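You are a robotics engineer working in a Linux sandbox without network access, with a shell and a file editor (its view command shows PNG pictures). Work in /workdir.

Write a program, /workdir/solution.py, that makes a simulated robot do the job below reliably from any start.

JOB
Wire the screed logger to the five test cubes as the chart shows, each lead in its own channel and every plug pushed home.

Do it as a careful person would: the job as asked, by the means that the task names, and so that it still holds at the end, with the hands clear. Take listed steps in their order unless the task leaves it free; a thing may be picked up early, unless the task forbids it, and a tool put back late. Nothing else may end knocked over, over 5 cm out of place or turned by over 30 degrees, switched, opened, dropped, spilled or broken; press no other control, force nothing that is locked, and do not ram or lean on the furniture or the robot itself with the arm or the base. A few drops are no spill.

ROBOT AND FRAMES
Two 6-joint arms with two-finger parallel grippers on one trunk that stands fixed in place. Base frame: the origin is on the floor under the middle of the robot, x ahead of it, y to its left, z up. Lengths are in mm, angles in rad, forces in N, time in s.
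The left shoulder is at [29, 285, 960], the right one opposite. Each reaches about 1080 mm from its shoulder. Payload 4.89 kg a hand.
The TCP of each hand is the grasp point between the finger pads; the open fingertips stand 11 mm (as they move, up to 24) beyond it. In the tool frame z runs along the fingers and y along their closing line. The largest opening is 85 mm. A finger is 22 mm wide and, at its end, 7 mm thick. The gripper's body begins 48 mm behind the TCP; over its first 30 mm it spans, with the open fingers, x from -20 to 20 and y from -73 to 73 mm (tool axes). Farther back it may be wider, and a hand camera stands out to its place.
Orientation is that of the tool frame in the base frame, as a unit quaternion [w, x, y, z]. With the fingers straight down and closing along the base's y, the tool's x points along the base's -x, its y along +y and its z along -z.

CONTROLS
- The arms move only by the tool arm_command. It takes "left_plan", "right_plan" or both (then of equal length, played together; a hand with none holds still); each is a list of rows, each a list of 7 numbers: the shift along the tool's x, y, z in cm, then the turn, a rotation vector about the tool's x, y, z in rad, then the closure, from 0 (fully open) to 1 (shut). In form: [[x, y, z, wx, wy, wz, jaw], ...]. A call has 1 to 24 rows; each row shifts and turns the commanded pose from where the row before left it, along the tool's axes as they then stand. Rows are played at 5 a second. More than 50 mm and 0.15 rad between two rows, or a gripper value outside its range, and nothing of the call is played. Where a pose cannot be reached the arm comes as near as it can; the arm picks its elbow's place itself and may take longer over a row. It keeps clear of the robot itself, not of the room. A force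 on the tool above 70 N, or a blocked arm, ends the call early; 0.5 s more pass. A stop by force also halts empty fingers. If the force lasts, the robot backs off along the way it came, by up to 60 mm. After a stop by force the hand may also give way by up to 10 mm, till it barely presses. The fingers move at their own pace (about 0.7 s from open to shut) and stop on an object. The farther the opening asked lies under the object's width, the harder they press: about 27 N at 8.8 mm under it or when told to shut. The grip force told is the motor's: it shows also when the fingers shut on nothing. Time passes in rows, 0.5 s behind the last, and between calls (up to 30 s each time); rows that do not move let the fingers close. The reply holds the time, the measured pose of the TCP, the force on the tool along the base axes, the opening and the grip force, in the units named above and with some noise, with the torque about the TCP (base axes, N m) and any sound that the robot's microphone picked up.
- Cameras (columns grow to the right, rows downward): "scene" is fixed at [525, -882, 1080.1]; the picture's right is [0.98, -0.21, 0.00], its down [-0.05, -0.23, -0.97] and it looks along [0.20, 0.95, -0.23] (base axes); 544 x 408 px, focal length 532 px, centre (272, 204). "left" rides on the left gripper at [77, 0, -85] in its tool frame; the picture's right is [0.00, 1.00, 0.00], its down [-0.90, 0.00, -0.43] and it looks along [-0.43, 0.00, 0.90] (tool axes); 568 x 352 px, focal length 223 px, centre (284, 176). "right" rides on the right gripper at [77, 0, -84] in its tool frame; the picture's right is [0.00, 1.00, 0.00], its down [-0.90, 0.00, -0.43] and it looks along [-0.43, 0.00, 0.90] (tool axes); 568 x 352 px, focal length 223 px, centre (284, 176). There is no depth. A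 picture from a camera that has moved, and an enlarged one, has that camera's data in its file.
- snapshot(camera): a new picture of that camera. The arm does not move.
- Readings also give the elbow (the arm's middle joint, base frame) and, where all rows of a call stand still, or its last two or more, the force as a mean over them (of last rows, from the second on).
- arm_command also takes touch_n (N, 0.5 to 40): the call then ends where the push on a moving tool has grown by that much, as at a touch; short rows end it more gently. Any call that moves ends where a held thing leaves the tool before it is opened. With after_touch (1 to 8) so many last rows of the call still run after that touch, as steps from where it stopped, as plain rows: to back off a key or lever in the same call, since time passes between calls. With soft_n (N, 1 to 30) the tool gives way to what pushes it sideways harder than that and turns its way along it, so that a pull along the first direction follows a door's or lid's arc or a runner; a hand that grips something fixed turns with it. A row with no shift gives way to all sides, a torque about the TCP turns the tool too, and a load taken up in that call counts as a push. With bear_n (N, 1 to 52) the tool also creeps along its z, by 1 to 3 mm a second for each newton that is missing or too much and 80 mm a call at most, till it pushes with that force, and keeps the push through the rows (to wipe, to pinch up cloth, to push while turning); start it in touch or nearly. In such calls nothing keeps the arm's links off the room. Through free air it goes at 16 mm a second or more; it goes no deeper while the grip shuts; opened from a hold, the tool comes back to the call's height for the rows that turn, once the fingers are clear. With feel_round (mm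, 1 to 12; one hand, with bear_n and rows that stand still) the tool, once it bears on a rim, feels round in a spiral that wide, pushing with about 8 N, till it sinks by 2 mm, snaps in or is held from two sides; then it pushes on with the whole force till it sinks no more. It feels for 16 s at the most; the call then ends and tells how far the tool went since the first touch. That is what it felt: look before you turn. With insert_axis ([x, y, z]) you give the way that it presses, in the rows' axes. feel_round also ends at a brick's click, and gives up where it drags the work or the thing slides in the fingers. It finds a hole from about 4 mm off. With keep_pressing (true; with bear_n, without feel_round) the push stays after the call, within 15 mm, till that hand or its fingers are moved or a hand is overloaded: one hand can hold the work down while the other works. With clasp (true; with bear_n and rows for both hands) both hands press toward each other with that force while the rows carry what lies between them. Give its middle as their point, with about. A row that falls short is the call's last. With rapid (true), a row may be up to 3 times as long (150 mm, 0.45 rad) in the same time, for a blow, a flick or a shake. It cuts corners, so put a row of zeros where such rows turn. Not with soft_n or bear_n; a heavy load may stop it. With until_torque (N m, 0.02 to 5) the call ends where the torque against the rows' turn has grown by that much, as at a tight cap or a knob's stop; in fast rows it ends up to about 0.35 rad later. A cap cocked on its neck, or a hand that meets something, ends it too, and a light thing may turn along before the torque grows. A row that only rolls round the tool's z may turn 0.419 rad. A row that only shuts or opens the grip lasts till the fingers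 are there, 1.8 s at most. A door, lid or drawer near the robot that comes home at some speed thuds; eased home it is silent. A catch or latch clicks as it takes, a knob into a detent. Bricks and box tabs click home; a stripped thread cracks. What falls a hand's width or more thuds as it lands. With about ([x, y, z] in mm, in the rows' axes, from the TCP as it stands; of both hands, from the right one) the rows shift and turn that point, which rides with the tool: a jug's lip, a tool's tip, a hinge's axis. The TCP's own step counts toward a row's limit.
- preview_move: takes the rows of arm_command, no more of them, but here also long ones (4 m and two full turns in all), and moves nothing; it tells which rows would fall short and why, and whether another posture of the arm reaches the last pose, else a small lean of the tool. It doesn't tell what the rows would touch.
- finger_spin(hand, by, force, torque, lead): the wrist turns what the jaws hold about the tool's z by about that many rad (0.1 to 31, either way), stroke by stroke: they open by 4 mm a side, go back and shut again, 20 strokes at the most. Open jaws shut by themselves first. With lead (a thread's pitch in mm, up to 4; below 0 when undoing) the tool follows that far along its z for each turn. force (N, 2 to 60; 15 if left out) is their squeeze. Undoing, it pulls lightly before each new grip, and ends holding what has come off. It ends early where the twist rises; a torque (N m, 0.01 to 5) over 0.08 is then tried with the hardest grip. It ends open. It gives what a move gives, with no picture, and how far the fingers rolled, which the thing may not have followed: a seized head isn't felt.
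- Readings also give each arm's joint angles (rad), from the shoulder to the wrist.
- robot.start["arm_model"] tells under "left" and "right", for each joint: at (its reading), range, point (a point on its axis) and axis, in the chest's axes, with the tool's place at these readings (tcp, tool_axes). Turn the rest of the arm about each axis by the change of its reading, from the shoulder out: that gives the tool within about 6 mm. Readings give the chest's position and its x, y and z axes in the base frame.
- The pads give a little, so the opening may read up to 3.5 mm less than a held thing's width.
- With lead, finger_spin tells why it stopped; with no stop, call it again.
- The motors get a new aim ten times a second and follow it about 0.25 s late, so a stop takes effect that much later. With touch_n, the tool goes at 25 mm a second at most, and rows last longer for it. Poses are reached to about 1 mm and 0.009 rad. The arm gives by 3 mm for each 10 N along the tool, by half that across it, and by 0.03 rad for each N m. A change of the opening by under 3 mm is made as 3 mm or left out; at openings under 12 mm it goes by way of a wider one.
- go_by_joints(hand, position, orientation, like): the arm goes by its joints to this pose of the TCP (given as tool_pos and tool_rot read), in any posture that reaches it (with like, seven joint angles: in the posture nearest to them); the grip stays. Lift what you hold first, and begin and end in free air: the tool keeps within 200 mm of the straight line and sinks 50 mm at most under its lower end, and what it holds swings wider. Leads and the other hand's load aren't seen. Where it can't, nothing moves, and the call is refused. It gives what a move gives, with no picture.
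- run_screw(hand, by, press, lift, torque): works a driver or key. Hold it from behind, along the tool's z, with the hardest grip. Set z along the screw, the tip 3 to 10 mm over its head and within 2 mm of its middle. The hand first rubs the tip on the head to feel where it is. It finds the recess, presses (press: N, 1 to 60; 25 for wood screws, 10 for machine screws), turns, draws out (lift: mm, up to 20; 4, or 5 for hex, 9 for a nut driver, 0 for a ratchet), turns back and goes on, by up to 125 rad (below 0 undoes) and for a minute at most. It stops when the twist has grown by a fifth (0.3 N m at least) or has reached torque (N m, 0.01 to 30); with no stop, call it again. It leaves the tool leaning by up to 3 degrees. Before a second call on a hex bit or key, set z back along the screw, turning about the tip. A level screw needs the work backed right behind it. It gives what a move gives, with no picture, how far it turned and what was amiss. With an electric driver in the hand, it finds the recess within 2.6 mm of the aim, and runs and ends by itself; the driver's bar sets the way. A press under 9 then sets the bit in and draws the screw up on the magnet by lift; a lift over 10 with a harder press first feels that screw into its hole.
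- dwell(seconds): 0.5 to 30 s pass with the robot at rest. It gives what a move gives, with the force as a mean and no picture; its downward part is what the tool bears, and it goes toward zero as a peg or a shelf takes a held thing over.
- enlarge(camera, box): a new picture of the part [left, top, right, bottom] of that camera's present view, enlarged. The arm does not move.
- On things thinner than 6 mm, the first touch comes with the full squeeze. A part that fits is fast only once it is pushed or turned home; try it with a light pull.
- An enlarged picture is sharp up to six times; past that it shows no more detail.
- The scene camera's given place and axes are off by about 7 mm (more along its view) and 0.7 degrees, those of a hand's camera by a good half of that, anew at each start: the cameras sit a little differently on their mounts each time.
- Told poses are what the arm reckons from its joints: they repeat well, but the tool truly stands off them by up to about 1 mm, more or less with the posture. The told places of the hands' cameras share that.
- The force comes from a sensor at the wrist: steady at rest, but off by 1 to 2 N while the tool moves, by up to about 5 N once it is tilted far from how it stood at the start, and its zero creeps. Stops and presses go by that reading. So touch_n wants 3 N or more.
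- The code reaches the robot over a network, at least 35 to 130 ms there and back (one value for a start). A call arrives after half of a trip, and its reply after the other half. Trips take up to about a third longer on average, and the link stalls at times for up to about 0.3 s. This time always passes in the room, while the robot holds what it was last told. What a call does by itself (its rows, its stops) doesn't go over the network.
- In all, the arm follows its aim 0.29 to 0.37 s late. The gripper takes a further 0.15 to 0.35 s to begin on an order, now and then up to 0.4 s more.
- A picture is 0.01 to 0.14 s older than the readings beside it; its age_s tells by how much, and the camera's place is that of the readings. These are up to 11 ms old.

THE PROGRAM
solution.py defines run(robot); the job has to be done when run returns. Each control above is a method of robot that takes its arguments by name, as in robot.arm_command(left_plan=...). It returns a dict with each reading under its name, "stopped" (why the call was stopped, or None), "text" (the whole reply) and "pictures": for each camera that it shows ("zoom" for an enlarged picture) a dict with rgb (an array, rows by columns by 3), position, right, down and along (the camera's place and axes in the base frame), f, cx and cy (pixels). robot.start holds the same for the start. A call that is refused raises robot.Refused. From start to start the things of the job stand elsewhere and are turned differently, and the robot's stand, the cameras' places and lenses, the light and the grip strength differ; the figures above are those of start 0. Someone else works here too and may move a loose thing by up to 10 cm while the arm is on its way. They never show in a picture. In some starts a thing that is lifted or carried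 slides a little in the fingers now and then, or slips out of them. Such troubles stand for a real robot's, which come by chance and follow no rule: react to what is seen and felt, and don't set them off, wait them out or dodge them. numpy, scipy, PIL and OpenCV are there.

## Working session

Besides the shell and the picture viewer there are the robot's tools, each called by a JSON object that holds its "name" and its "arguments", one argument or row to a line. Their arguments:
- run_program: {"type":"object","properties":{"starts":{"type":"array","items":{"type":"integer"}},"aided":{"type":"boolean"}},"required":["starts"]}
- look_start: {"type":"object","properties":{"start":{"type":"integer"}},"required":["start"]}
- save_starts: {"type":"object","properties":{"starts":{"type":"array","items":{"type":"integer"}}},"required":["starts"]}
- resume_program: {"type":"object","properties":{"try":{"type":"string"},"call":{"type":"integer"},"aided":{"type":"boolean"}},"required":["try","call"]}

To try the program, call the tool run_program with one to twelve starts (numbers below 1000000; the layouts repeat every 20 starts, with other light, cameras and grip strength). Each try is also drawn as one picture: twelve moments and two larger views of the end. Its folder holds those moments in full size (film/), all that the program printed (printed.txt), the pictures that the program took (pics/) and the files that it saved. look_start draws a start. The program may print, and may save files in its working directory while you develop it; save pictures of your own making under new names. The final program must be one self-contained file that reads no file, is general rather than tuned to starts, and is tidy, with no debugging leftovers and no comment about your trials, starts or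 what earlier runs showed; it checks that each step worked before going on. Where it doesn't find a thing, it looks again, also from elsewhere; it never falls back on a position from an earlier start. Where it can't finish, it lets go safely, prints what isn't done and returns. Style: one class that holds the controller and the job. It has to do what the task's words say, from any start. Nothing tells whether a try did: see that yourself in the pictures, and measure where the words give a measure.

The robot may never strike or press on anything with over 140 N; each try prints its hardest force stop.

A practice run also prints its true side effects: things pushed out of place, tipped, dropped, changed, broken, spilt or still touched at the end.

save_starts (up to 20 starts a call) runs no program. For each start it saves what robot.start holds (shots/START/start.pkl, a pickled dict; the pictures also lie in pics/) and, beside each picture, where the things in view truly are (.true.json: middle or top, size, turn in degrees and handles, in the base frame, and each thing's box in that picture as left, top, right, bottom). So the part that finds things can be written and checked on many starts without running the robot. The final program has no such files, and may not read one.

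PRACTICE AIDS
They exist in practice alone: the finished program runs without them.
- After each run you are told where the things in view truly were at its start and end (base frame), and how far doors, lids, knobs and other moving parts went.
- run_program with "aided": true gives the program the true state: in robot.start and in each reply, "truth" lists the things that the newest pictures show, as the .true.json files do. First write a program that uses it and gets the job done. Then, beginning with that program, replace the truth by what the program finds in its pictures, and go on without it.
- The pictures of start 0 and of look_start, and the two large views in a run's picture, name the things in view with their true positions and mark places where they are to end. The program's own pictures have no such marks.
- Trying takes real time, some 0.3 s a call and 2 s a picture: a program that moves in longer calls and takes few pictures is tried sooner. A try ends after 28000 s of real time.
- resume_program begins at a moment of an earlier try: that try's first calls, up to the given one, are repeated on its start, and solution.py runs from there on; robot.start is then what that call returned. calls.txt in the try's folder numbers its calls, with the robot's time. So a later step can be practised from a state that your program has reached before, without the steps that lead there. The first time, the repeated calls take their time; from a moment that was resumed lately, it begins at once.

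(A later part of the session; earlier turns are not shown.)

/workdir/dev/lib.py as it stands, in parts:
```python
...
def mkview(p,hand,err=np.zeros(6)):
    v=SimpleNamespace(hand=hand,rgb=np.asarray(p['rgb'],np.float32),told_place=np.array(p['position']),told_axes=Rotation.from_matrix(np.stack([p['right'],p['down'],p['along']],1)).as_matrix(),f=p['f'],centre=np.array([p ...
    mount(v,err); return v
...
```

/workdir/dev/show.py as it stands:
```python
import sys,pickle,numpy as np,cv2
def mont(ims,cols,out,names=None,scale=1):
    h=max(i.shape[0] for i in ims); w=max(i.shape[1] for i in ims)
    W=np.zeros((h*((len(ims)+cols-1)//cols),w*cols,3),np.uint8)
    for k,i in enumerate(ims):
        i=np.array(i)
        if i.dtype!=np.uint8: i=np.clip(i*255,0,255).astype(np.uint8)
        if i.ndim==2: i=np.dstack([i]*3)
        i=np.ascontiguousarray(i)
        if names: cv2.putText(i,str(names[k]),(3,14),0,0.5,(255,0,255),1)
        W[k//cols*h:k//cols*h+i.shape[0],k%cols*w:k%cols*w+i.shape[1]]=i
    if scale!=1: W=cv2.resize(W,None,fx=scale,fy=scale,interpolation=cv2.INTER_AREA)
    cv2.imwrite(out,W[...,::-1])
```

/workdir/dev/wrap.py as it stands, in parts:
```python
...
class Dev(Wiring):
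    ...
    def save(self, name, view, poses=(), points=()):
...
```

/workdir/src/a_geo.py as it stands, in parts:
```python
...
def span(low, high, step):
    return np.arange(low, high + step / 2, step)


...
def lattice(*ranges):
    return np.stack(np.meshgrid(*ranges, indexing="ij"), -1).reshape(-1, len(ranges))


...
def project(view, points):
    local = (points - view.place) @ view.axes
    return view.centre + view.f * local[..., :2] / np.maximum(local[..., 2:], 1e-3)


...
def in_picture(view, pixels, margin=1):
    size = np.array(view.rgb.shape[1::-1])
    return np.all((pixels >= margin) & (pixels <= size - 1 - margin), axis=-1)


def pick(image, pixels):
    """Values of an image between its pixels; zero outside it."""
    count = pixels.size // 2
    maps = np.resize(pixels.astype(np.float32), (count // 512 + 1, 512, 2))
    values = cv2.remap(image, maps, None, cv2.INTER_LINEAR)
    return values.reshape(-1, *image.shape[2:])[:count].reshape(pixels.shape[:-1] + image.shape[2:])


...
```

View /workdir/tmp/m.png

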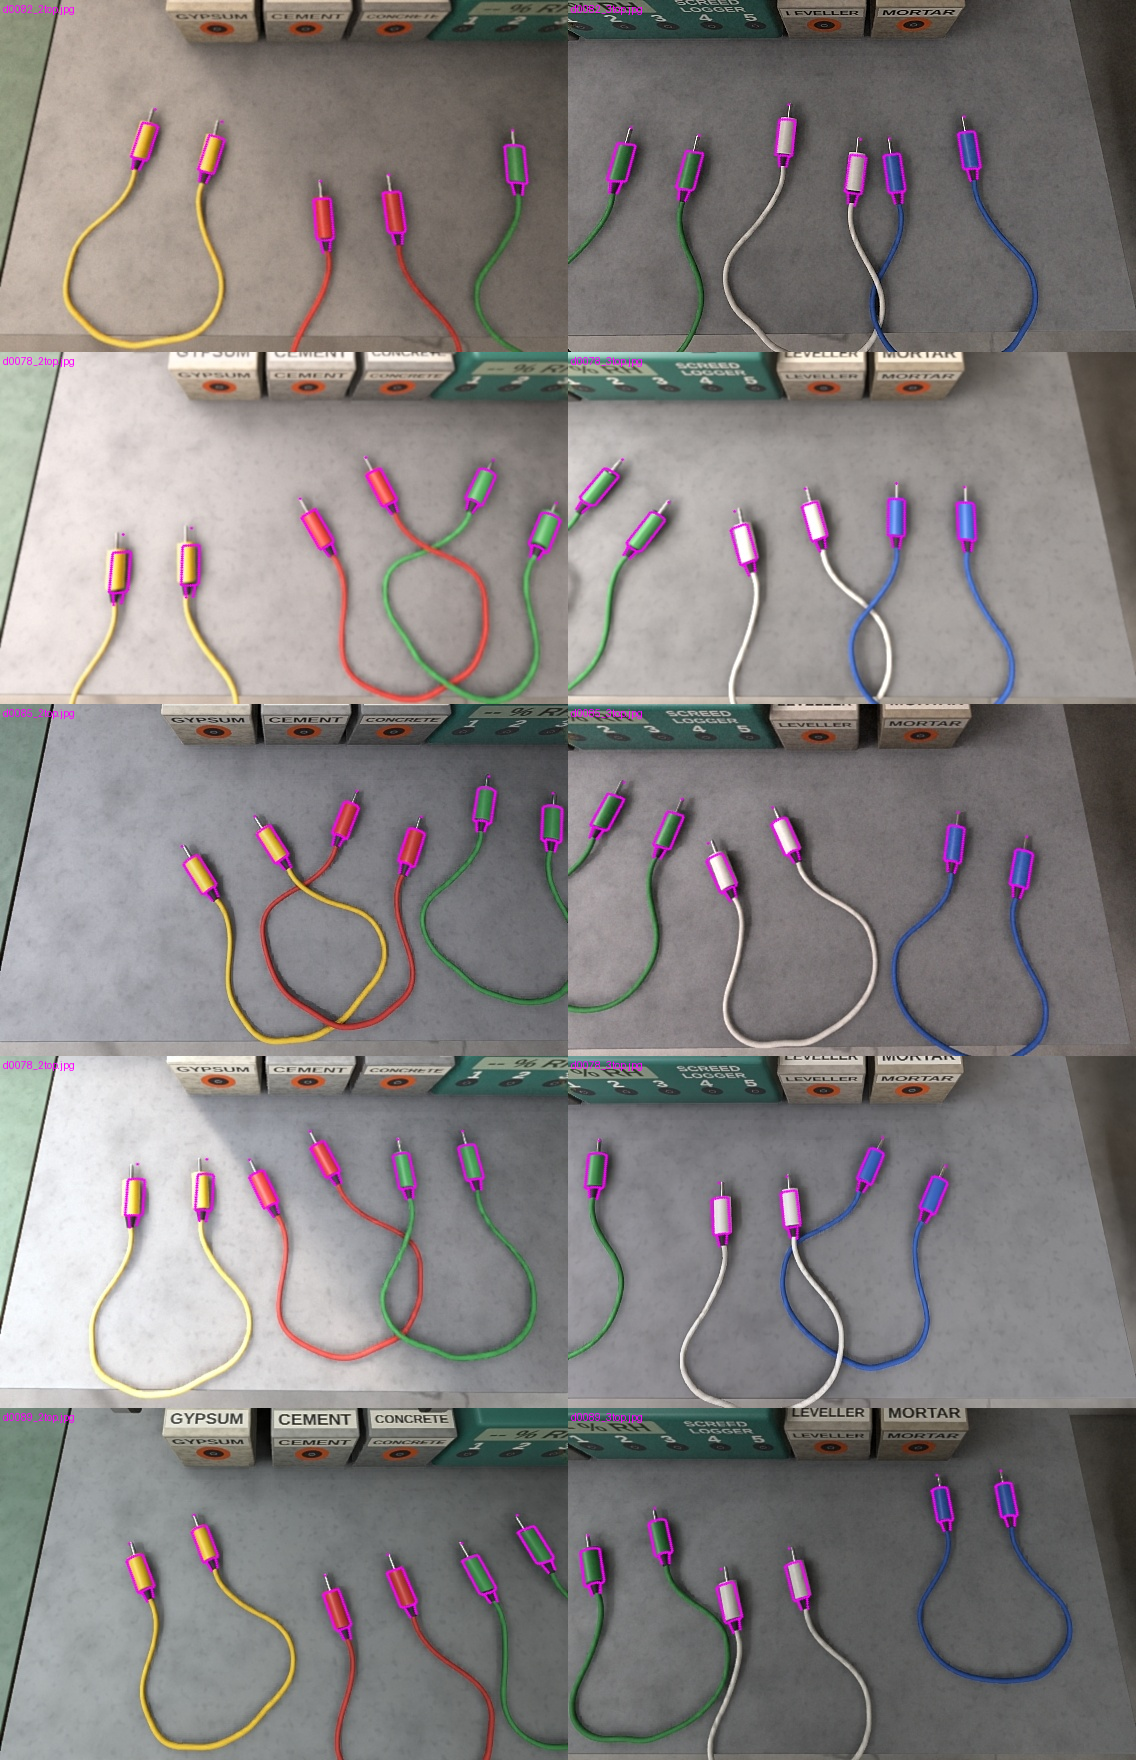

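```bash
cd /workdir && cat > dev/tops.py <<'E'
import sys,glob
from PIL import Image, ImageDraw
run=sys.argv[1]; a=int(sys.argv[2]); b=int(sys.argv[3]); sc=float(sys.argv[4]) if len(sys.argv)>4 else 0.7
fs=sorted(glob.glob(f'/workdir/runs/{run}/d*top.jpg'))
pairs={}
for f in fs: pairs.setdefault(f.split('/')[-1][:5],[]).append(f)
ims=[]
for k,v in list(pairs.items())[a:b]:
    if len(v)>1 and int(v[0][-8])==0 and int(v[1][-8])==9: v=v[::-1]
    W=Image.new('RGB',(1136,352))
    for i,f in enumerate(v[:2]): W.paste(Image.open(f),(568*i,0))
    W=W.resize((int(1136*sc),int(352*sc)),Image.LANCZOS); ImageDraw.Draw(W).text((3,3),k,fill=(255,0,255)); ims.append(W)
w,h=ims[0].size; cols=2
W=Image.new('RGB',(w*cols,h*((len(ims)+1)//2)))
for k,i in enumerate(ims): W.paste(i,(k%2*w,k//2*h))
W.save('/workdir/tmp/m.png'); print(len(pairs))
E
python dev/tops.py 010_start5 0 12; grep -E '^\[.*(hand|SETBACK|inserted)' runs/010_start5/log.txt | head -30
```

```text
40
[86 t114] hand right 0.24 white [725.1   4.3 746.9] 30.00 -> [838.5 -17.4 774.8]
[114 t162] inserted white heard: snap
[124 t179] hand right 0.24 white [763.3 -47.9 746.9] 21.00 -> [837.3 -77.1 775. ]
[145 t218] inserted white heard: snap
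[155 t235] hand left 0.24 green [779.3 111.7 746.9] -18.00 -> [838.2 196.  774.8]
[177 t277] inserted green heard: snap
[187 t295] hand left 0.24 green [766.3  56.5 746.9] -33.00 -> [838.5  20.9 774.9]
[207 t332] inserted green heard: snap
[217 t349] hand right 0.24 blue [ 726.  -250.9  746.9] -18.00 -> [ 838.9 -166.5  774.9]
[239 t391] inserted blue heard: snap
[249 t407] hand right 0.24 blue [ 750.9 -190.   746.9] -33.00 -> [838.7  59.  774.8]
[258 t421] SETBACK blue the fingers did not get down beside the plug
[268 t438] hand left 0.24 yellow [719.7 361.8 746.9] 36.00 -> [838.  274.2 774.8]
[289 t478] inserted yellow heard: snap
[299 t494] hand left 0.24 red [784.6 218.4 746.9] -42.00 -> [837.5 352.  774.9]
[320 t536] inserted red heard: snap
[330 t552] hand right 0.24 blue [ 752.1 -189.1  746.9] -30.00 -> [838.7  59.  774.8]
[339 t566] SETBACK blue the fingers did not get down beside the plug
[349 t583] hand left 0.24 red [746.6 177.6 746.9] -36.00 -> [838.9 135.5 774.8]
[371 t623] inserted red NO SNAP
[381 t639] hand left 0.24 red [782.9 135.5 774.8] 0.00 -> [838.9 135.5 774.8]
[398 t672] hand left 0.24 red [782.9 135.5 774.8] 0.00 -> [838.9 135.5 774.8]
[415 t706] hand left 0.24 red [782.9 135.5 774.8] 0.00 -> [838.9 135.5 774.8]
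[432 t741] hand left 0.24 red [782.9 135.5 774.8] 0.00 -> [838.9 135.5 774.8]
[449 t775] hand left 0.24 red [782.9 135.5 774.8] 0.00 -> [838.9 135.5 774.8]
[466 t808] hand left 0.24 red [782.9 135.5 774.8] 0.00 -> [838.9 135.5 774.8]
[483 t841] hand left 0.24 red [782.9 135.5 774.8] 0.00 -> [838.9 135.5 774.8]
[500 t874] hand left 0.24 red [782.9 135.5 774.8] 0.00 -> [838.9 135.5 774.8]
[517 t906] hand left 0.24 red [782.9 135.5 774.8] 0.00 -> [838.9 135.5 774.8]
[534 t939] hand left 0.24 red [782.9 135.5 774.8] 0.00 -> [838.9 135.5 774.8]
```

View /workdir/tmp/m.png

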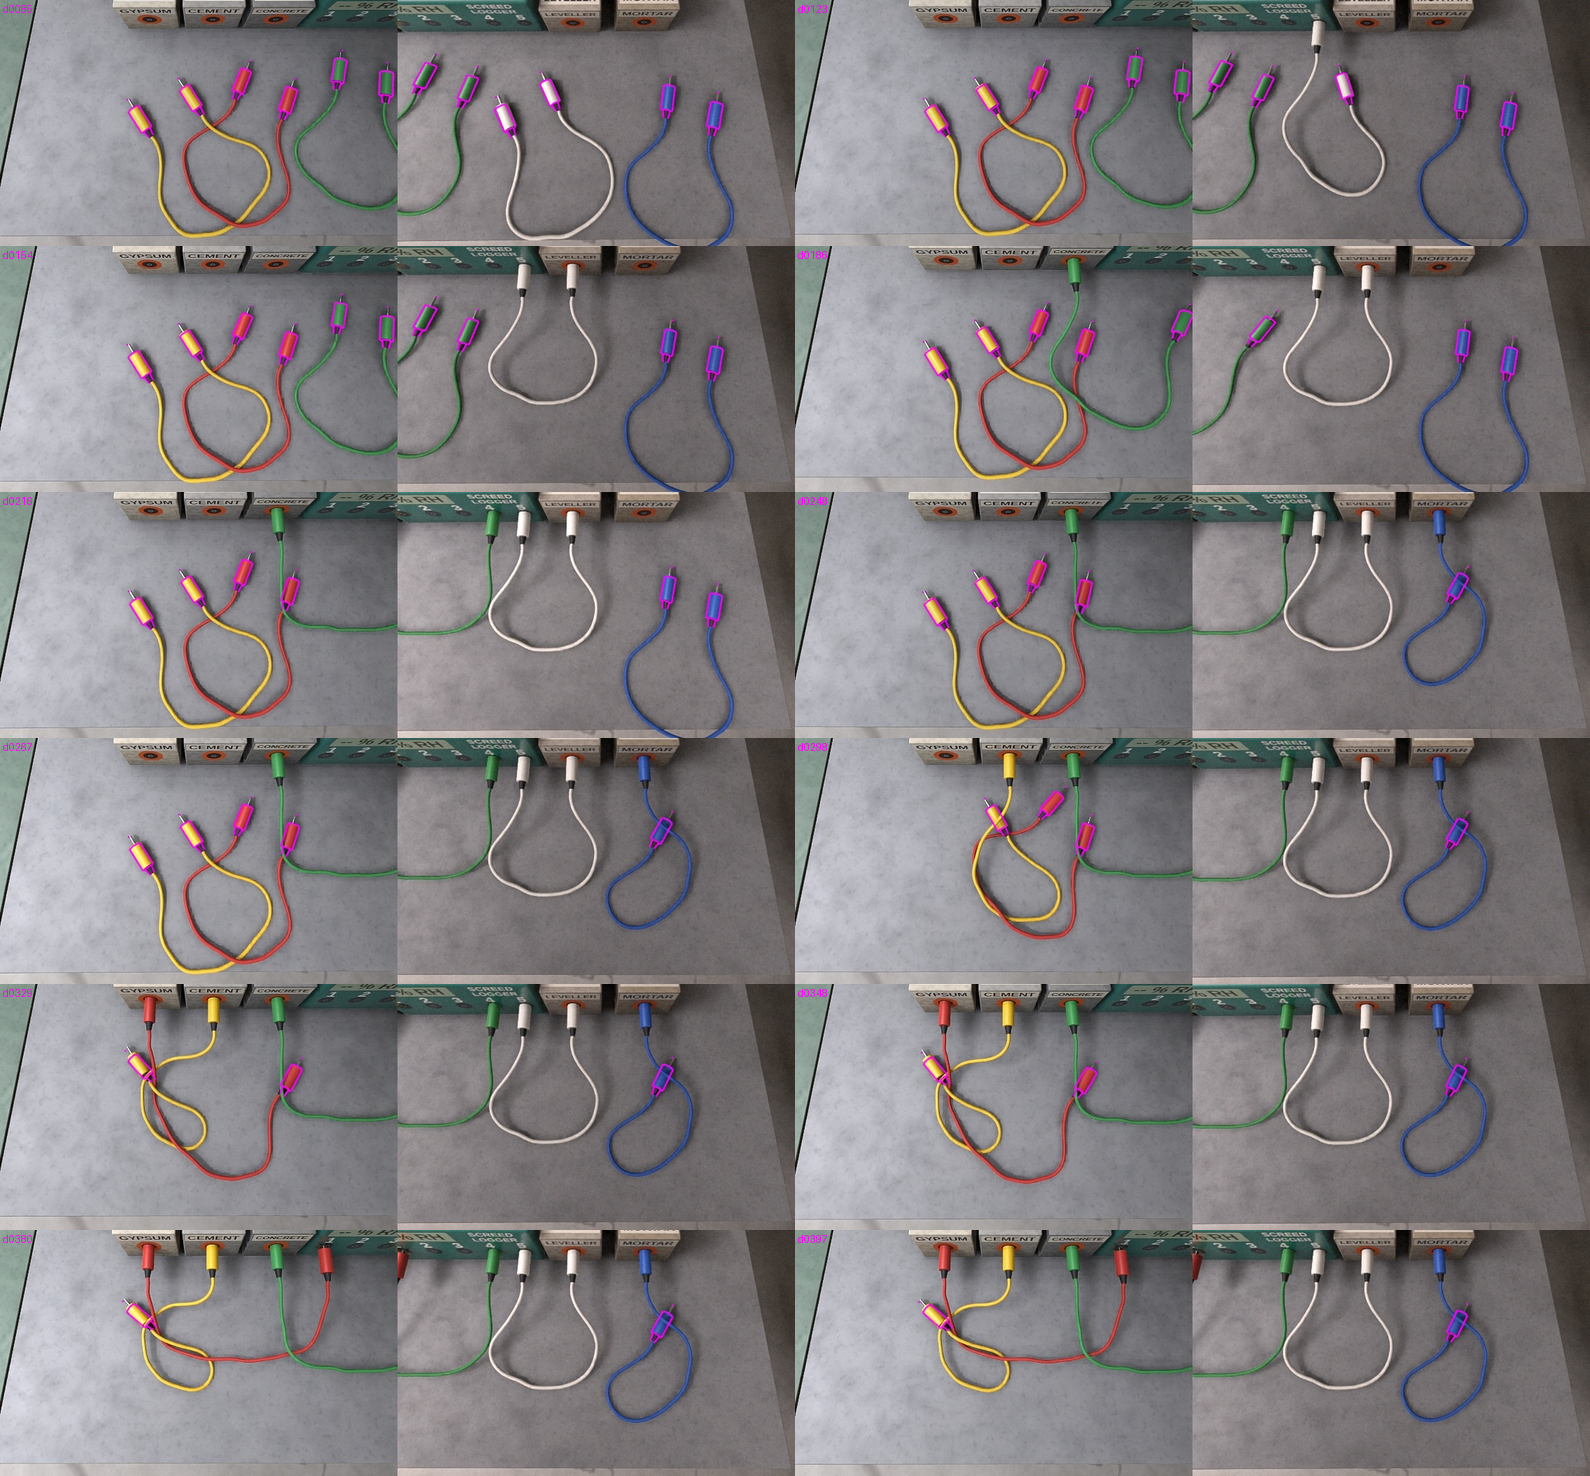

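```bash
cd /workdir && ls shots | tr '\n' ' '; ls shots/0 shots/0/pics; for s in 1 3 8 9; do echo == $s; grep -E '^\[.*(hand|SETBACK|NO SNAP|\] plug)' runs/010_start$s/log.txt | cut -c1-150 | awk '/SETBACK|NO SNAP/{print p2; print p1; print $0} {p2=p1; p1=$0}' | head -15; done
```

```text
0 1 10 11 12 13 14 15 16 17 18 19 2 3 4 5 6 7 8 9 shots/0:
pics
start.pkl

shots/0/pics:
000_left.json
000_left.png
000_left.true.json
000_right.json
000_right.png
000_right.true.json
000_scene.json
000_scene.png
000_scene.true.json
== 1
[177 t284] hand right 0.24 blue [ 757.5 -243.8  746.4] -27.00 -> [837.1 -39.6 774.3]
[182 t291] plug [ 759.2 -245.8  745.4] [-32.3   1.4] 1.01 met 0.86 clutter 0.02 true [ 759.3 -245.9  747.   -32.    90. ]
[200 t334] inserted blue NO SNAP
[248 t431] hand right 0.24 green [717.3 -61.8 746.4] -9.00 -> [837.  -77.4 774.4]
[253 t438] plug [718.6 -62.2 746. ] [-6.6  1. ] 1.01 met 0.96 clutter 0.00 true [718.  -62.8 747.   -7.   90. ]
[270 t475] inserted green NO SNAP
[385 t699] hand left 0.24 yellow [741.3 314.  746.4] -9.00 -> [836.7 173.8 774.6]
[390 t706] plug [744.2 315.2 746.3] [-10.6   1.5] 1.02 met 0.92 clutter 0.01 true [745.  315.4 747.  -11.   90. ]
[422 t760] SETBACK yellow no hand reaches both the plug and its socket
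[390 t706] plug [744.2 315.2 746.3] [-10.6   1.5] 1.02 met 0.92 clutter 0.01 true [745.  315.4 747.  -11.   90. ]
[422 t760] SETBACK yellow no hand reaches both the plug and its socket
[436 t774] SETBACK yellow no hand reaches both the plug and its socket
[422 t760] SETBACK yellow no hand reaches both the plug and its socket
[436 t774] SETBACK yellow no hand reaches both the plug and its socket
[450 t788] SETBACK yellow no hand reaches both the plug and its socket
== 3
[297 t515] hand left 0.24 green [844.7  45.2 746.5] -3.00 -> [887.9  95.3 774.6]
[302 t523] plug [844.3  45.4 747.6] [-1.2 -2.3] 1.13 met 0.53 clutter 0.29 true [844.  47. 748.   1.  86.]
[302 t523] SETBACK green the green plug is not where it was seen
[312 t541] hand left 0.24 yellow [735.9 328.3 746.5] 3.00 -> [887.5 173.1 774.6]
[317 t547] plug [737.9 329.2 747.7] [-5.6  0.6] 0.83 met 0.19 clutter 0.01 true [738.  332.8 747.    6.   90. ]
[317 t547] SETBACK yellow the yellow plug is not where it was seen
[327 t563] hand left 0.24 yellow [742.8 271.2 746.5] 0.00 -> [888.2  -2.9 774.4]
[332 t570] plug [744.1 272.1 748.2] [2.1 1.6] 0.57 met 0.35 clutter 0.02 true [744.  274.8 747.    6.   90. ]
[332 t570] SETBACK yellow the yellow plug is not where it was seen
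[342 t587] hand left 0.24 yellow [736.  328.4 746.5] 3.00 -> [887.5 173.1 774.6]
[347 t593] plug [734.2 326.7 749.1] [ 3.6 11.6] 0.92 met 0.32 clutter 0.02 true [738.  332.8 747.    6.   90. ]
[347 t593] SETBACK yellow the yellow plug is not where it was seen
[357 t609] hand left 0.24 green [845.2  45.3 746.5] -3.00 -> [887.9  95.3 774.6]
[362 t617] plug [844.3  46.1 748.2] [ 0.5 -2.8] 1.01 met 0.92 clutter 0.26 true [844.  47. 748.   1.  86.]
[363 t620] SETBACK green the fingers met something over the plug
== 8
[332 t579] hand left 0.24 yellow [790.  272.  746.5] 3.00 -> [888.1 123.7 774.7]
[337 t585] plug [791.5 272.  747.2] [-6.3 -0. ] 0.85 met 0.18 clutter 0.03 true [791.  275.8 747.    6.   90. ]
[337 t585] SETBACK yellow the yellow plug is not where it was seen
[347 t603] hand left 0.24 yellow [788.4 272.4 746.5] 6.00 -> [888.1 123.7 774.7]
[352 t609] plug [791.3 272.  747.7] [-6.4  0.3] 0.83 met 0.19 clutter 0.02 true [791.  275.8 747.    6.   90. ]
[352 t609] SETBACK yellow the yellow plug is not where it was seen
[362 t627] hand left 0.24 yellow [796.7 212.8 746.5] 0.00 -> [888.7 -52.7 774.3]
[367 t634] plug [797.8 213.2 748. ] [ 1.6 -0.7] 0.54 met 0.40 clutter 0.07 true [797.  215.8 747.    6.   90. ]
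[367 t634] SETBACK yellow the yellow plug is not where it was seen
[377 t651] hand left 0.24 yellow [789.9 272.1 746.5] 3.00 -> [888.1 123.7 774.7]
[382 t658] plug [791.  271.9 748.2] [-7.7  0.3] 0.84 met 0.21 clutter 0.03 true [791.  275.8 747.    6.   90. ]
[382 t658] SETBACK yellow the yellow plug is not where it was seen
[392 t676] hand left 0.24 yellow [796.5 212.7 746.5] 0.00 -> [888.7 -52.7 774.3]
[397 t682] plug [798.  213.3 748.1] [1.5 0.6] 0.53 met 0.42 clutter 0.07 true [797.  215.8 747.    6.   90. ]
[397 t682] SETBACK yellow the yellow plug is not where it was seen
== 9
[183 t293] hand right 0.24 blue [ 843.  -216.   747.5] -30.00 -> [888.4  10.7 775.5]
[188 t300] plug [ 843.8 -218.5  747.2] [-29.8   1.1] 1.01 met 0.83 clutter 0.11 true [ 842.3 -219.   747.   -30.    90. ]
[189 t303] SETBACK blue the fingers met something over the plug
[355 t617] hand right 0.24 blue [ 842.2 -216.6  747.5] -33.00 -> [888.4  10.7 775.5]
[360 t623] plug [ 844.  -218.6  746.7] [-30.3   1.3] 1.01 met 0.55 clutter 0.09 true [ 842.3 -219.   747.   -30.    90. ]
[361 t626] SETBACK blue the fingers met something over the plug
[371 t645] hand right 0.24 blue [ 842.8 -216.   747.5] -33.00 -> [888.4  10.7 775.5]
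[376 t655] plug [ 842.2 -209.3  749.9] [-163.   -22.3] 0.97 met 0.19 clutter 0.09 true [ 842.3 -219.   747.   -30.    90. ]
[376 t655] SETBACK blue the blue plug is not where it was seen
[387 t676] hand right 0.24 blue [ 842.4 -216.4  747.5] -33.00 -> [888.4  10.7 775.5]
[392 t682] plug [ 843.9 -218.5  746.8] [-30.1   1.2] 1.01 met 0.81 clutter 0.10 true [ 842.3 -219.   747.   -30.    90. ]
[393 t685] SETBACK blue the fingers met something over the plug
[403 t703] hand left 0.24 red [785.   87.3 747.5] -81.00 -> [888.3  86.6 775.6]
[408 t710] plug [782.5  94.3 754.2] [-83.4 -22.7] 1.01 met 0.58 clutter 0.48 true [782.2  95.  752.  -96.   67. ]
[412 t723] SETBACK red the fingers did not close on the plug alone
```

```bash
cd /workdir && python dev/tops.py 010_start9 0 12 && cp tmp/m.png tmp/m9.png && python dev/tops.py 010_start1 2 14 && cp tmp/m.png tmp/m1.png; grep -E '^\[.*(hand|inserted)' runs/010_start1/log.txt | head -24; grep -A22 '^\[253' runs/010_start1/log.txt | tail -1;  awk '/^\[253/,/^\[270/' runs/010_start1/log.txt | cut -c1-220
```

```text
40
40
[83 t111] hand right 0.24 white [ 743.8 -141.   746.4] -3.00 -> [ 837.2 -115.4  774.3]
[105 t154] inserted white heard: snap
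[115 t170] hand right 0.24 white [ 730.3 -206.6  746.4] -21.00 -> [ 837.1 -175.2  774.4]
[136 t211] inserted white heard: snap
[146 t227] hand right 0.24 blue [ 731.1 -294.8  746.4] -15.00 -> [ 837.5 -253.2  774.4]
[167 t268] inserted blue heard: snap
[177 t284] hand right 0.24 blue [ 757.5 -243.8  746.4] -27.00 -> [837.1 -39.6 774.3]
[200 t334] inserted blue NO SNAP
[210 t351] hand right 0.24 blue [781.1 -39.6 774.3] 0.00 -> [837.1 -39.6 774.3]
[227 t386] hand right 0.24 blue [781.1 -39.6 774.3] 0.00 -> [837.1 -39.6 774.3]
[248 t431] hand right 0.24 green [717.3 -61.8 746.4] -9.00 -> [837.  -77.4 774.4]
[270 t475] inserted green NO SNAP
[284 t501] hand left 0.24 green [736.9  -2.  746.4] 24.00 -> [836.7  95.8 774.5]
[304 t543] inserted green heard: snap
[318 t570] hand left 0.24 red [681.  160.4 746.4] 3.00 -> [836.9 251.9 774.4]
[340 t614] inserted red heard: snap
[354 t640] hand left 0.24 red [699.3 109.7 746.4] -51.00 -> [836.9  36.2 774.4]
[375 t682] inserted red heard: snap
[385 t699] hand left 0.24 yellow [741.3 314.  746.4] -9.00 -> [836.7 173.8 774.6]
[407 t743] inserted yellow heard: snap
[422 t760] SETBACK yellow no hand reaches both the plug and its socket
[436 t774] SETBACK yellow no hand reaches both the plug and its socket
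[450 t788] SETBACK yellow no hand reaches both the plug and its socket
[459 t802] hand left 0.24 yellow [792.7 172.6 746.4] -180.00 -> [837.   -1.7 774.4]
[270 t475] inserted green NO SNAP
[253 t438] plug [718.6 -62.2 746. ] [-6.6  1. ] 1.01 met 0.96 clutter 0.00 true [718.  -62.8 747.   -7.   90. ]
   254 t441.0 right n=7 {'touch_n': 5} pos [706.9, -61.1, 783.1] F [0.5, 0.1, 1.0] op 21.1  
   255 t442.1 right n=2 {} pos [708.6, -61.2, 780.9] F [0.0, 0.2, 1.0] op 21.1  
   256 t445.4 right n=14 {'touch_n': 3.5} pos [711.1, -61.5, 765.9] F [-0.4, 0.5, 1.6] op 21.1 stopped in row 13 (right hand): the force on the tool change 
   257 t446.5 right n=2 {} pos [711.1, -61.5, 766.9] F [-0.1, 0.1, 0.7] op 21.1  
   258 t448.2 right n=2 {} pos [711.1, -61.6, 766.9] F [0.0, 0.3, 1.1] op 14.1  
[258 t448] grip miss(tool) [-0.5 -0.3 -1.4] op 14.10 force 38.50
   259 t455.9 right n=19 {'touch_n': 7} pos [788.4, -77.6, 791.1] F [-1.0, -0.8, 2.3] op 14.1  
   look 260 right [1.8354, -3.2224, -1.9487, 0.0038, -0.0, 0.0032]
[260 t456] held [-0.3  0.7 20.4] d [ 1.7  0.7 -1.8] ang [ 0.2 -1.2] 1.01 met 0.97 1 true-est [ 1.4 -0.1 -0.4  0.  89. ]
   261 t457.6 right n=4 {'touch_n': 4} pos [796.6, -78.1, 788.6] F [-1.5, -1.3, 0.9] op 14.1  
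   262 t460.2 right n=18 {'touch_n': 3} pos [802.4, -78.4, 788.8] F [-2.2, -0.2, 0.7] op 14.1 stopped in row 10 (right hand): the force on the tool change 
   look 263 right [1.8354, -3.2224, -1.9487, 0.0038, -0.0, 0.0032]
[263 t460] held [ 0.2  0.9 19.6] d [ 0.5  0.2 -0.8] ang [0.1 0. ] 1.00 met 0.95 1 true-est [ 2.7 -0.6 -0.8  0.  91. ]
[263 t460] hole by [ 0.  -1.   5.2] vs survey [-0.7 -0.9  0.7] score 0.90
   264 t461.7 right n=3 {} pos [799.7, -77.9, 788.4] F [-1.2, -0.9, 1.1] op 14.1  
   265 t463.0 right n=3 {} pos [800.8, -79.1, 794.1] F [-0.4, -0.5, -0.2] op 14.1  
   266 t466.0 right n=11 {'touch_n': 10} pos [806.6, -79.2, 794.2] F [-4.8, -0.9, 2.8] op 14.1  
   267 t468.5 right n=9 {'touch_n': 26} pos [812.3, -79.0, 793.9] F [-20.7, -2.6, 6.7] op 14.1  
   268 t470.6 right n=7 {'touch_n': 26} pos [815.9, -79.3, 793.7] F [-36.6, -3.1, 6.5] op 14.1  
   269 t473.0 right n=2 {} pos [815.0, -79.4, 793.6] F [-2.8, -0.6, 1.0] op 23.2  
   270 t474.8 right n=5 {} pos [814.8, -80.4, 836.7] F [0.0, 0.3, 0.1] op 23.7  
[270 t475] inserted green NO SNAP
```

View /workdir/tmp/m9.png

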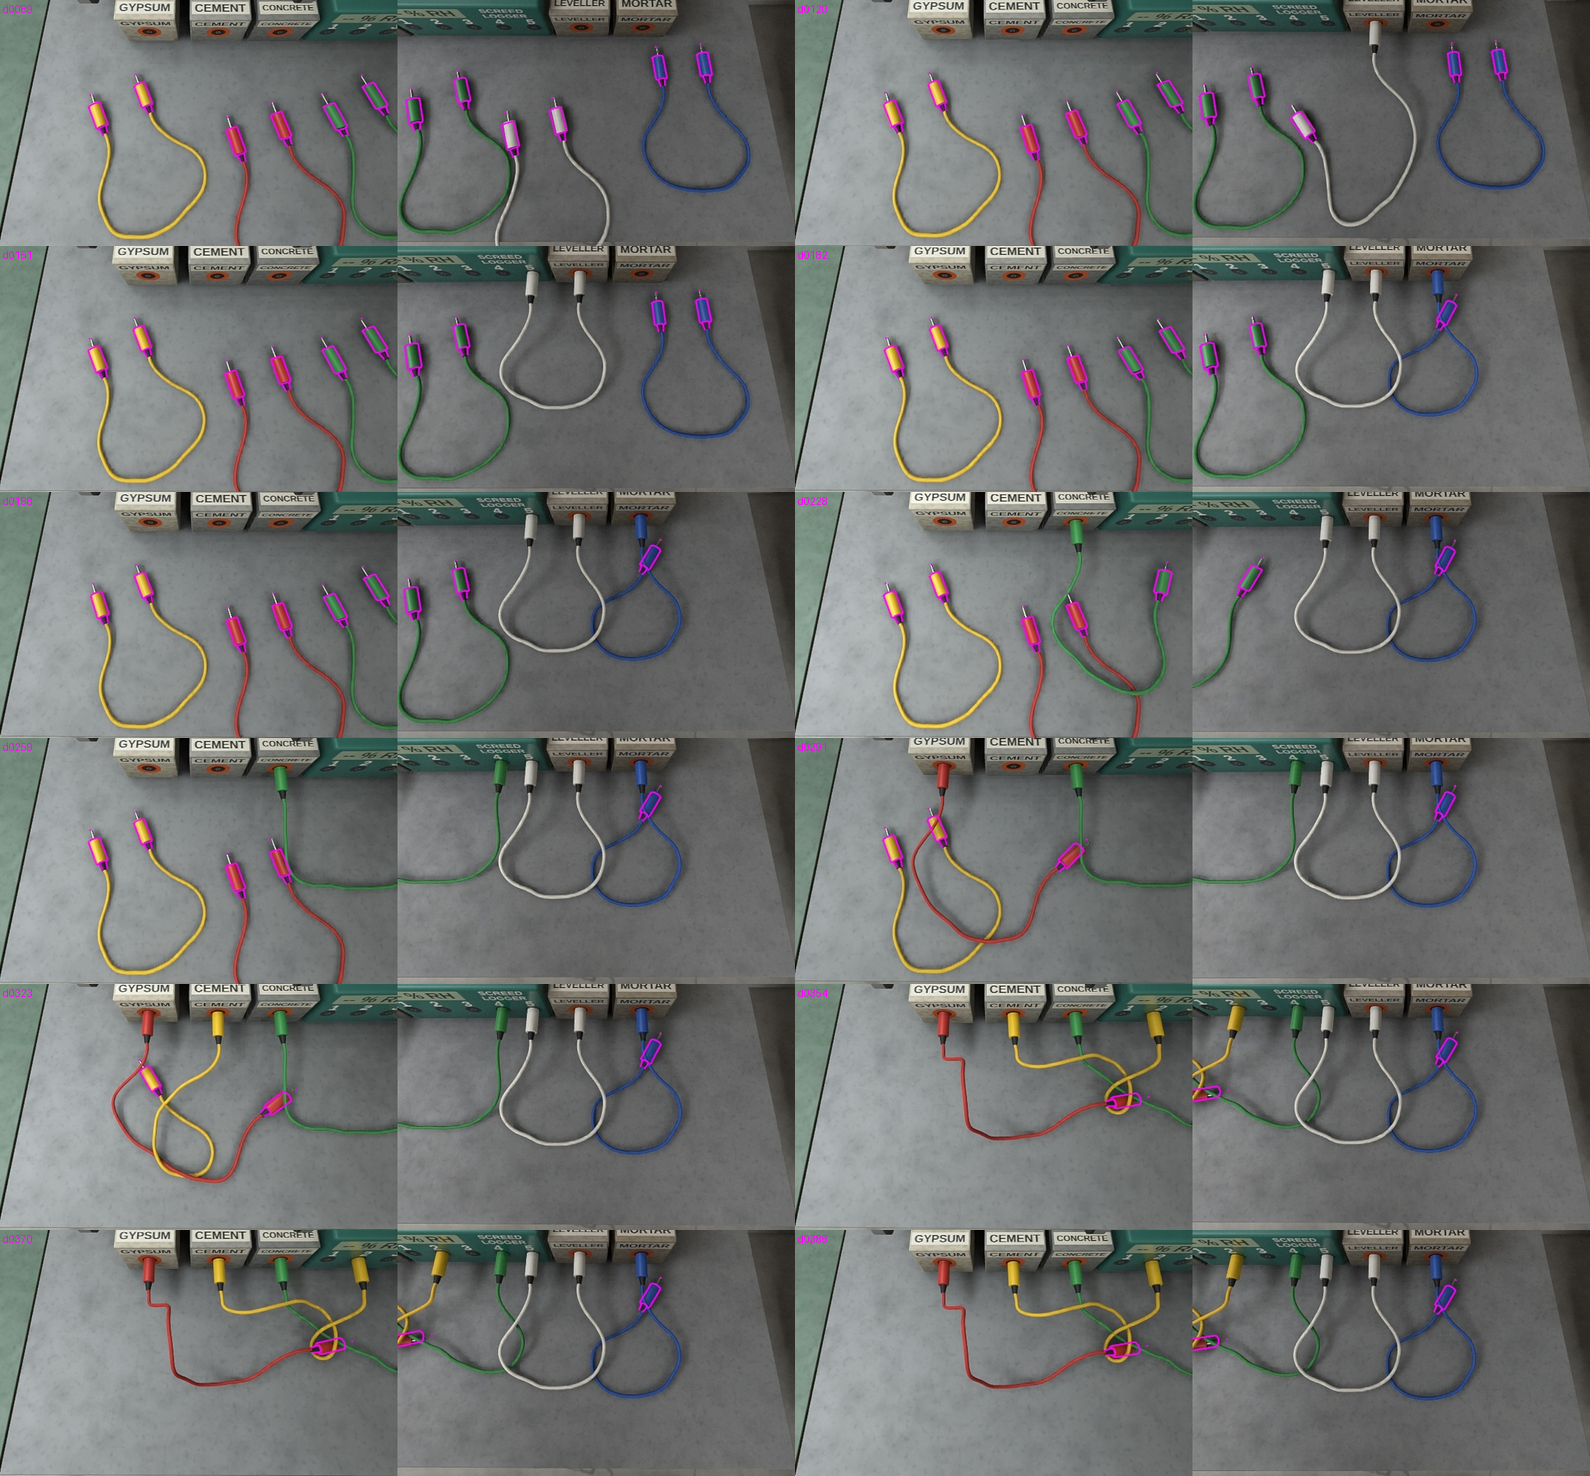

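View /workdir/tmp/m1.png

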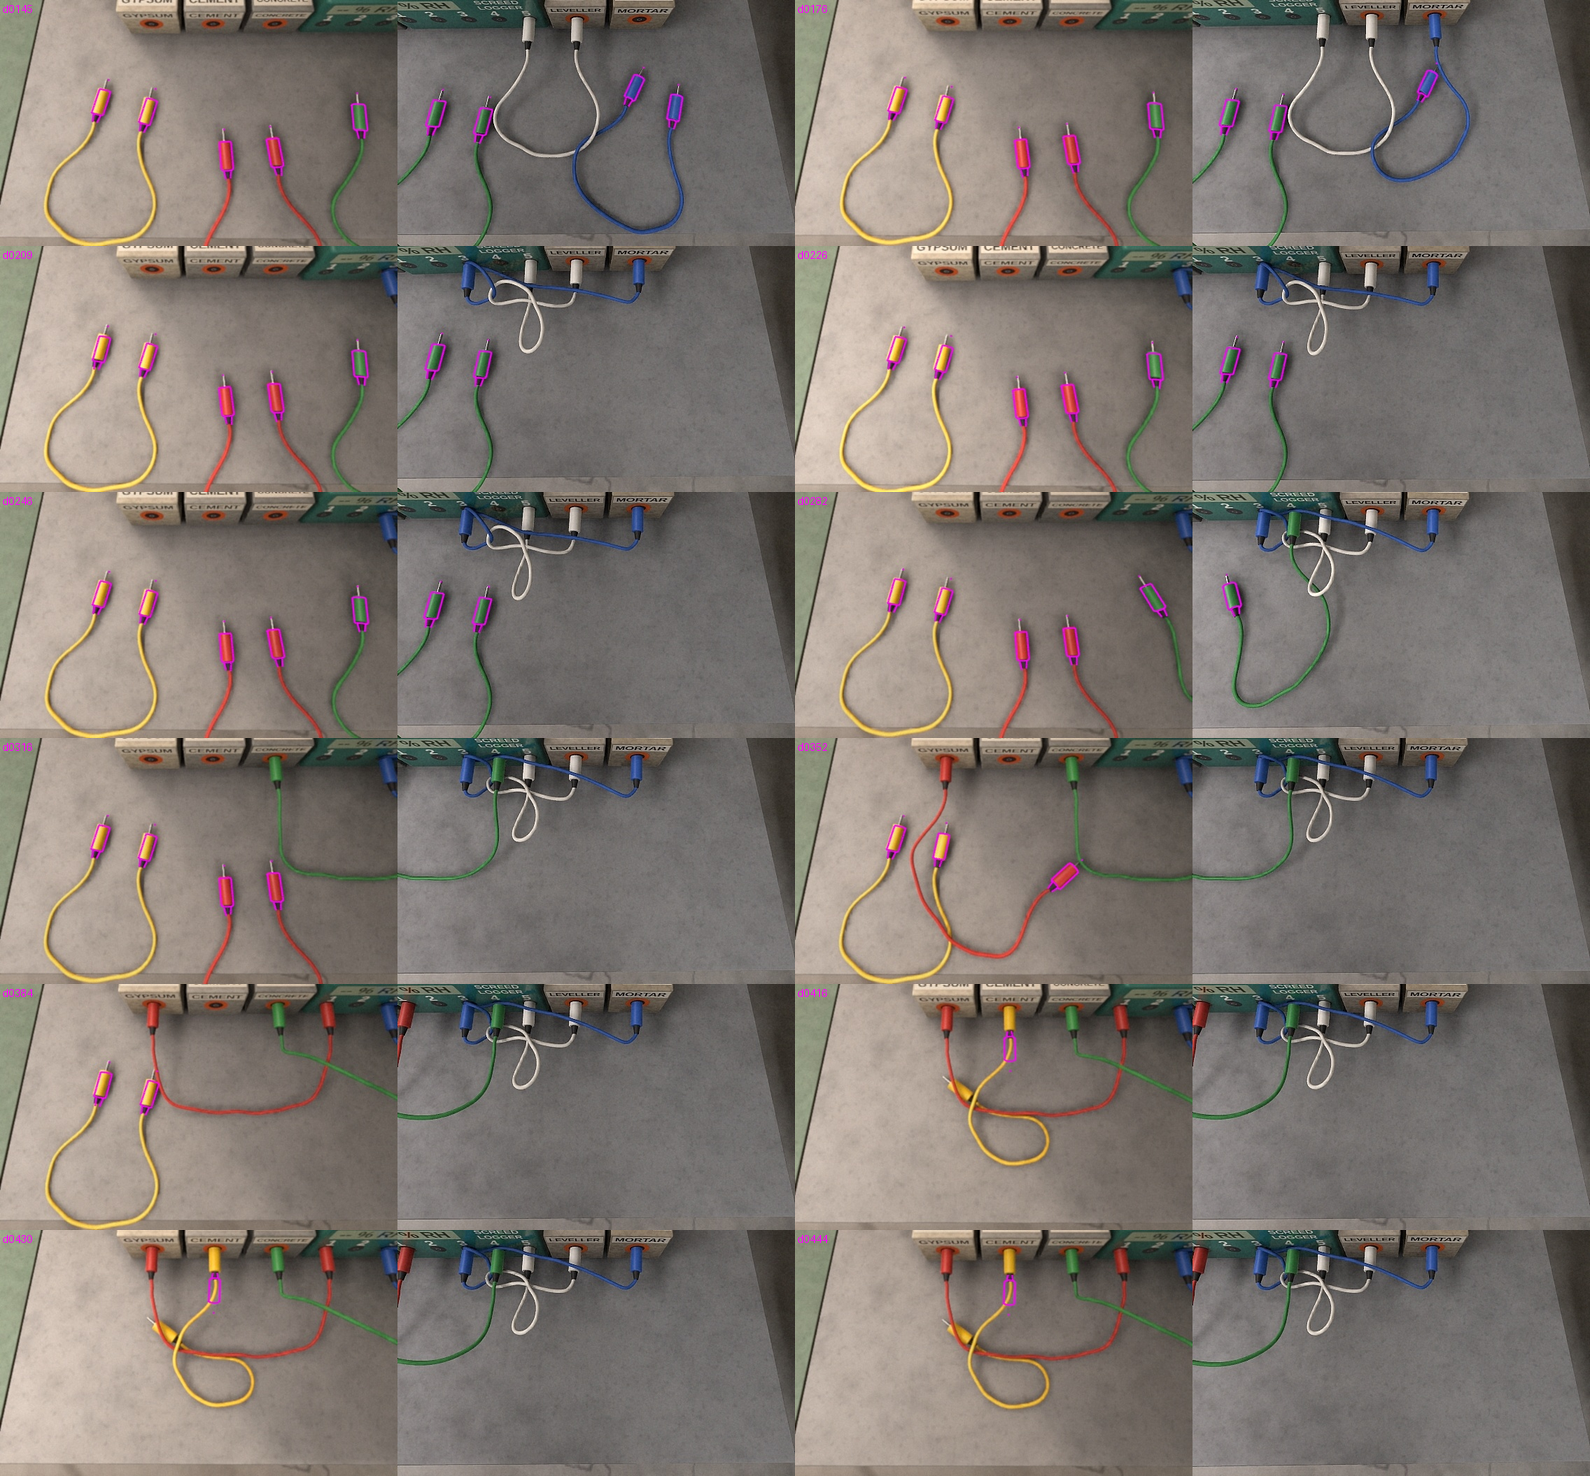

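{"name": "save_starts", "arguments": {
  "starts": [100,101,102,103,104,105,106,107,108,109,110,111,112,113,114,115,116,117,118,119]
}}

```text
shots/100: start.pkl, pics/000_scene.true.json, pics/000_right.true.json, pics/000_left.true.json
shots/101: start.pkl, pics/000_scene.true.json, pics/000_right.true.json, pics/000_left.true.json
shots/102: start.pkl, pics/000_scene.true.json, pics/000_right.true.json, pics/000_left.true.json
shots/103: start.pkl, pics/000_scene.true.json, pics/000_right.true.json, pics/000_left.true.json
shots/104: start.pkl, pics/000_scene.true.json, pics/000_right.true.json, pics/000_left.true.json
shots/105: start.pkl, pics/000_scene.true.json, pics/000_right.true.json, pics/000_left.true.json
shots/106: start.pkl, pics/000_scene.true.json, pics/000_right.true.json, pics/000_left.true.json
shots/107: start.pkl, pics/000_scene.true.json, pics/000_right.true.json, pics/000_left.true.json
shots/108: start.pkl, pics/000_scene.true.json, pics/000_right.true.json, pics/000_left.true.json
shots/109: start.pkl, pics/000_scene.true.json, pics/000_right.true.json, pics/000_left.true.json
shots/110: start.pkl, pics/000_scene.true.json, pics/000_right.true.json, pics/000_left.true.json
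shots/111: start.pkl, pics/000_scene.true.json, pics/000_right.true.json, pics/000_left.true.json
shots/112: start.pkl, pics/000_scene.true.json, pics/000_right.true.json, pics/000_left.true.json
shots/113: start.pkl, pics/000_scene.true.json, pics/000_right.true.json, pics/000_left.true.json
shots/114: start.pkl, pics/000_scene.true.json, pics/000_right.true.json, pics/000_left.true.json
shots/115: start.pkl, pics/000_scene.true.json, pics/000_right.true.json, pics/000_left.true.json
shots/116: start.pkl, pics/000_scene.true.json, pics/000_right.true.json, pics/000_left.true.json
shots/117: start.pkl, pics/000_scene.true.json, pics/000_right.true.json, pics/000_left.true.json
shots/118: start.pkl, pics/000_scene.true.json, pics/000_right.true.json, pics/000_left.true.json
shots/119: start.pkl, pics/000_scene.true.json, pics/000_right.true.json, pics/000_left.true.json
```

{"name": "save_starts", "arguments": {
  "starts": [120,121,122,123,124,125,126,127,128,129,130,131,132,133,134,135,136,137,138,139]
}}

```text
shots/120: start.pkl, pics/000_scene.true.json, pics/000_right.true.json, pics/000_left.true.json
shots/121: start.pkl, pics/000_scene.true.json, pics/000_right.true.json, pics/000_left.true.json
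shots/122: start.pkl, pics/000_scene.true.json, pics/000_right.true.json, pics/000_left.true.json
shots/123: start.pkl, pics/000_scene.true.json, pics/000_right.true.json, pics/000_left.true.json
shots/124: start.pkl, pics/000_scene.true.json, pics/000_right.true.json, pics/000_left.true.json
shots/125: start.pkl, pics/000_scene.true.json, pics/000_right.true.json, pics/000_left.true.json
shots/126: start.pkl, pics/000_scene.true.json, pics/000_right.true.json, pics/000_left.true.json
shots/127: start.pkl, pics/000_scene.true.json, pics/000_right.true.json, pics/000_left.true.json
shots/128: start.pkl, pics/000_scene.true.json, pics/000_right.true.json, pics/000_left.true.json
shots/129: start.pkl, pics/000_scene.true.json, pics/000_right.true.json, pics/000_left.true.json
shots/130: start.pkl, pics/000_scene.true.json, pics/000_right.true.json, pics/000_left.true.json
shots/131: start.pkl, pics/000_scene.true.json, pics/000_right.true.json, pics/000_left.true.json
shots/132: start.pkl, pics/000_scene.true.json, pics/000_right.true.json, pics/000_left.true.json
shots/133: start.pkl, pics/000_scene.true.json, pics/000_right.true.json, pics/000_left.true.json
shots/134: start.pkl, pics/000_scene.true.json, pics/000_right.true.json, pics/000_left.true.json
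shots/135: start.pkl, pics/000_scene.true.json, pics/000_right.true.json, pics/000_left.true.json
shots/136: start.pkl, pics/000_scene.true.json, pics/000_right.true.json, pics/000_left.true.json
shots/137: start.pkl, pics/000_scene.true.json, pics/000_right.true.json, pics/000_left.true.json
shots/138: start.pkl, pics/000_scene.true.json, pics/000_right.true.json, pics/000_left.true.json
shots/139: start.pkl, pics/000_scene.true.json, pics/000_right.true.json, pics/000_left.true.json
```

```bash
cd /workdir && python -c "
import json;t=json.load(open('shots/100/pics/000_left.true.json'));print(type(t)); print([x for x in (t if isinstance(t,list) else t['things']) if 'yellow' in x['name']])"
cat > dev/t6.py <<'E'
from lib import *
import os
rows=[]
for s in sorted(map(int,os.listdir('/workdir/shots'))):
    for h in ('left','right'):
        im=np.array(Image.open(f'/workdir/shots/{s}/pics/000_{h}.png').convert('RGB'))
        p=json.load(open(f'/workdir/shots/{s}/pics/000_{h}.json')); p['rgb']=im; v=mkview(p,h)
        g=lattice(span(680,800,10),span(-300,400,20),[740.]); px=project(v,g); ok=in_picture(v,px)
        val=pick(v.rgb,px[ok]).max(-1)
        rows.append((np.percentile(val,90),np.percentile(val,10),s,h,im,px[ok]))
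rows.sort(key=lambda r:r[0])
print([(int(r[0]),int(r[1]),r[2],r[3][0]) for r in rows[:8]],[(int(r[0]),int(r[1]),r[2],r[3][0]) for r in rows[-14:]])
mont([r[4][::-1,::-1] for r in rows[:3]+rows[-6:]],3,'/workdir/tmp/m.png')
E
cd dev && python t6.py
```

```text
<class 'dict'>
[{'name': 'yellow lead', 'centre': [682.0, 192.0, 743.0], 'corners': [[675.0, 130.0, 742.0], [761.0, 195.0, 747.0], [737.0, 249.0, 747.0], [630.0, 226.0, 742.0]], 'top_z': 747.0, 'box': [245, 160, 298, 211]}, {'name': 'yellow plug', 'centre': [760.0, 259.0, 747.0], 'size': [14.0, 14.0, 54.0], 'yaw': -66.0, 'tilt': 90, 'foot_top_z': [740.0, 754.0], 'box': [296, 202, 305, 220]}, {'name': 'yellow plug', 'centre': [784.0, 205.0, 747.0], 'size': [14.0, 14.0, 54.0], 'yaw': -67.0, 'tilt': 90, 'foot_top_z': [740.0, 754.0], 'box': [274, 210, 284, 227]}]
[(136, 80, 110, 'l'), (140, 71, 5, 'l'), (150, 80, 12, 'l'), (150, 82, 9, 'l'), (150, 73, 107, 'l'), (150, 90, 119, 'r'), (151, 81, 135, 'l'), (152, 86, 7, 'l')] [(224, 122, 16, 'r'), (224, 127, 115, 'r'), (227, 114, 19, 'r'), (228, 115, 106, 'l'), (229, 153, 138, 'r'), (230, 128, 126, 'r'), (230, 114, 107, 'r'), (230, 124, 114, 'r'), (231, 115, 132, 'r'), (231, 120, 8, 'r'), (245, 131, 130, 'r'), (254, 146, 3, 'r'), (255, 146, 10, 'r'), (255, 134, 134, 'r')]
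```

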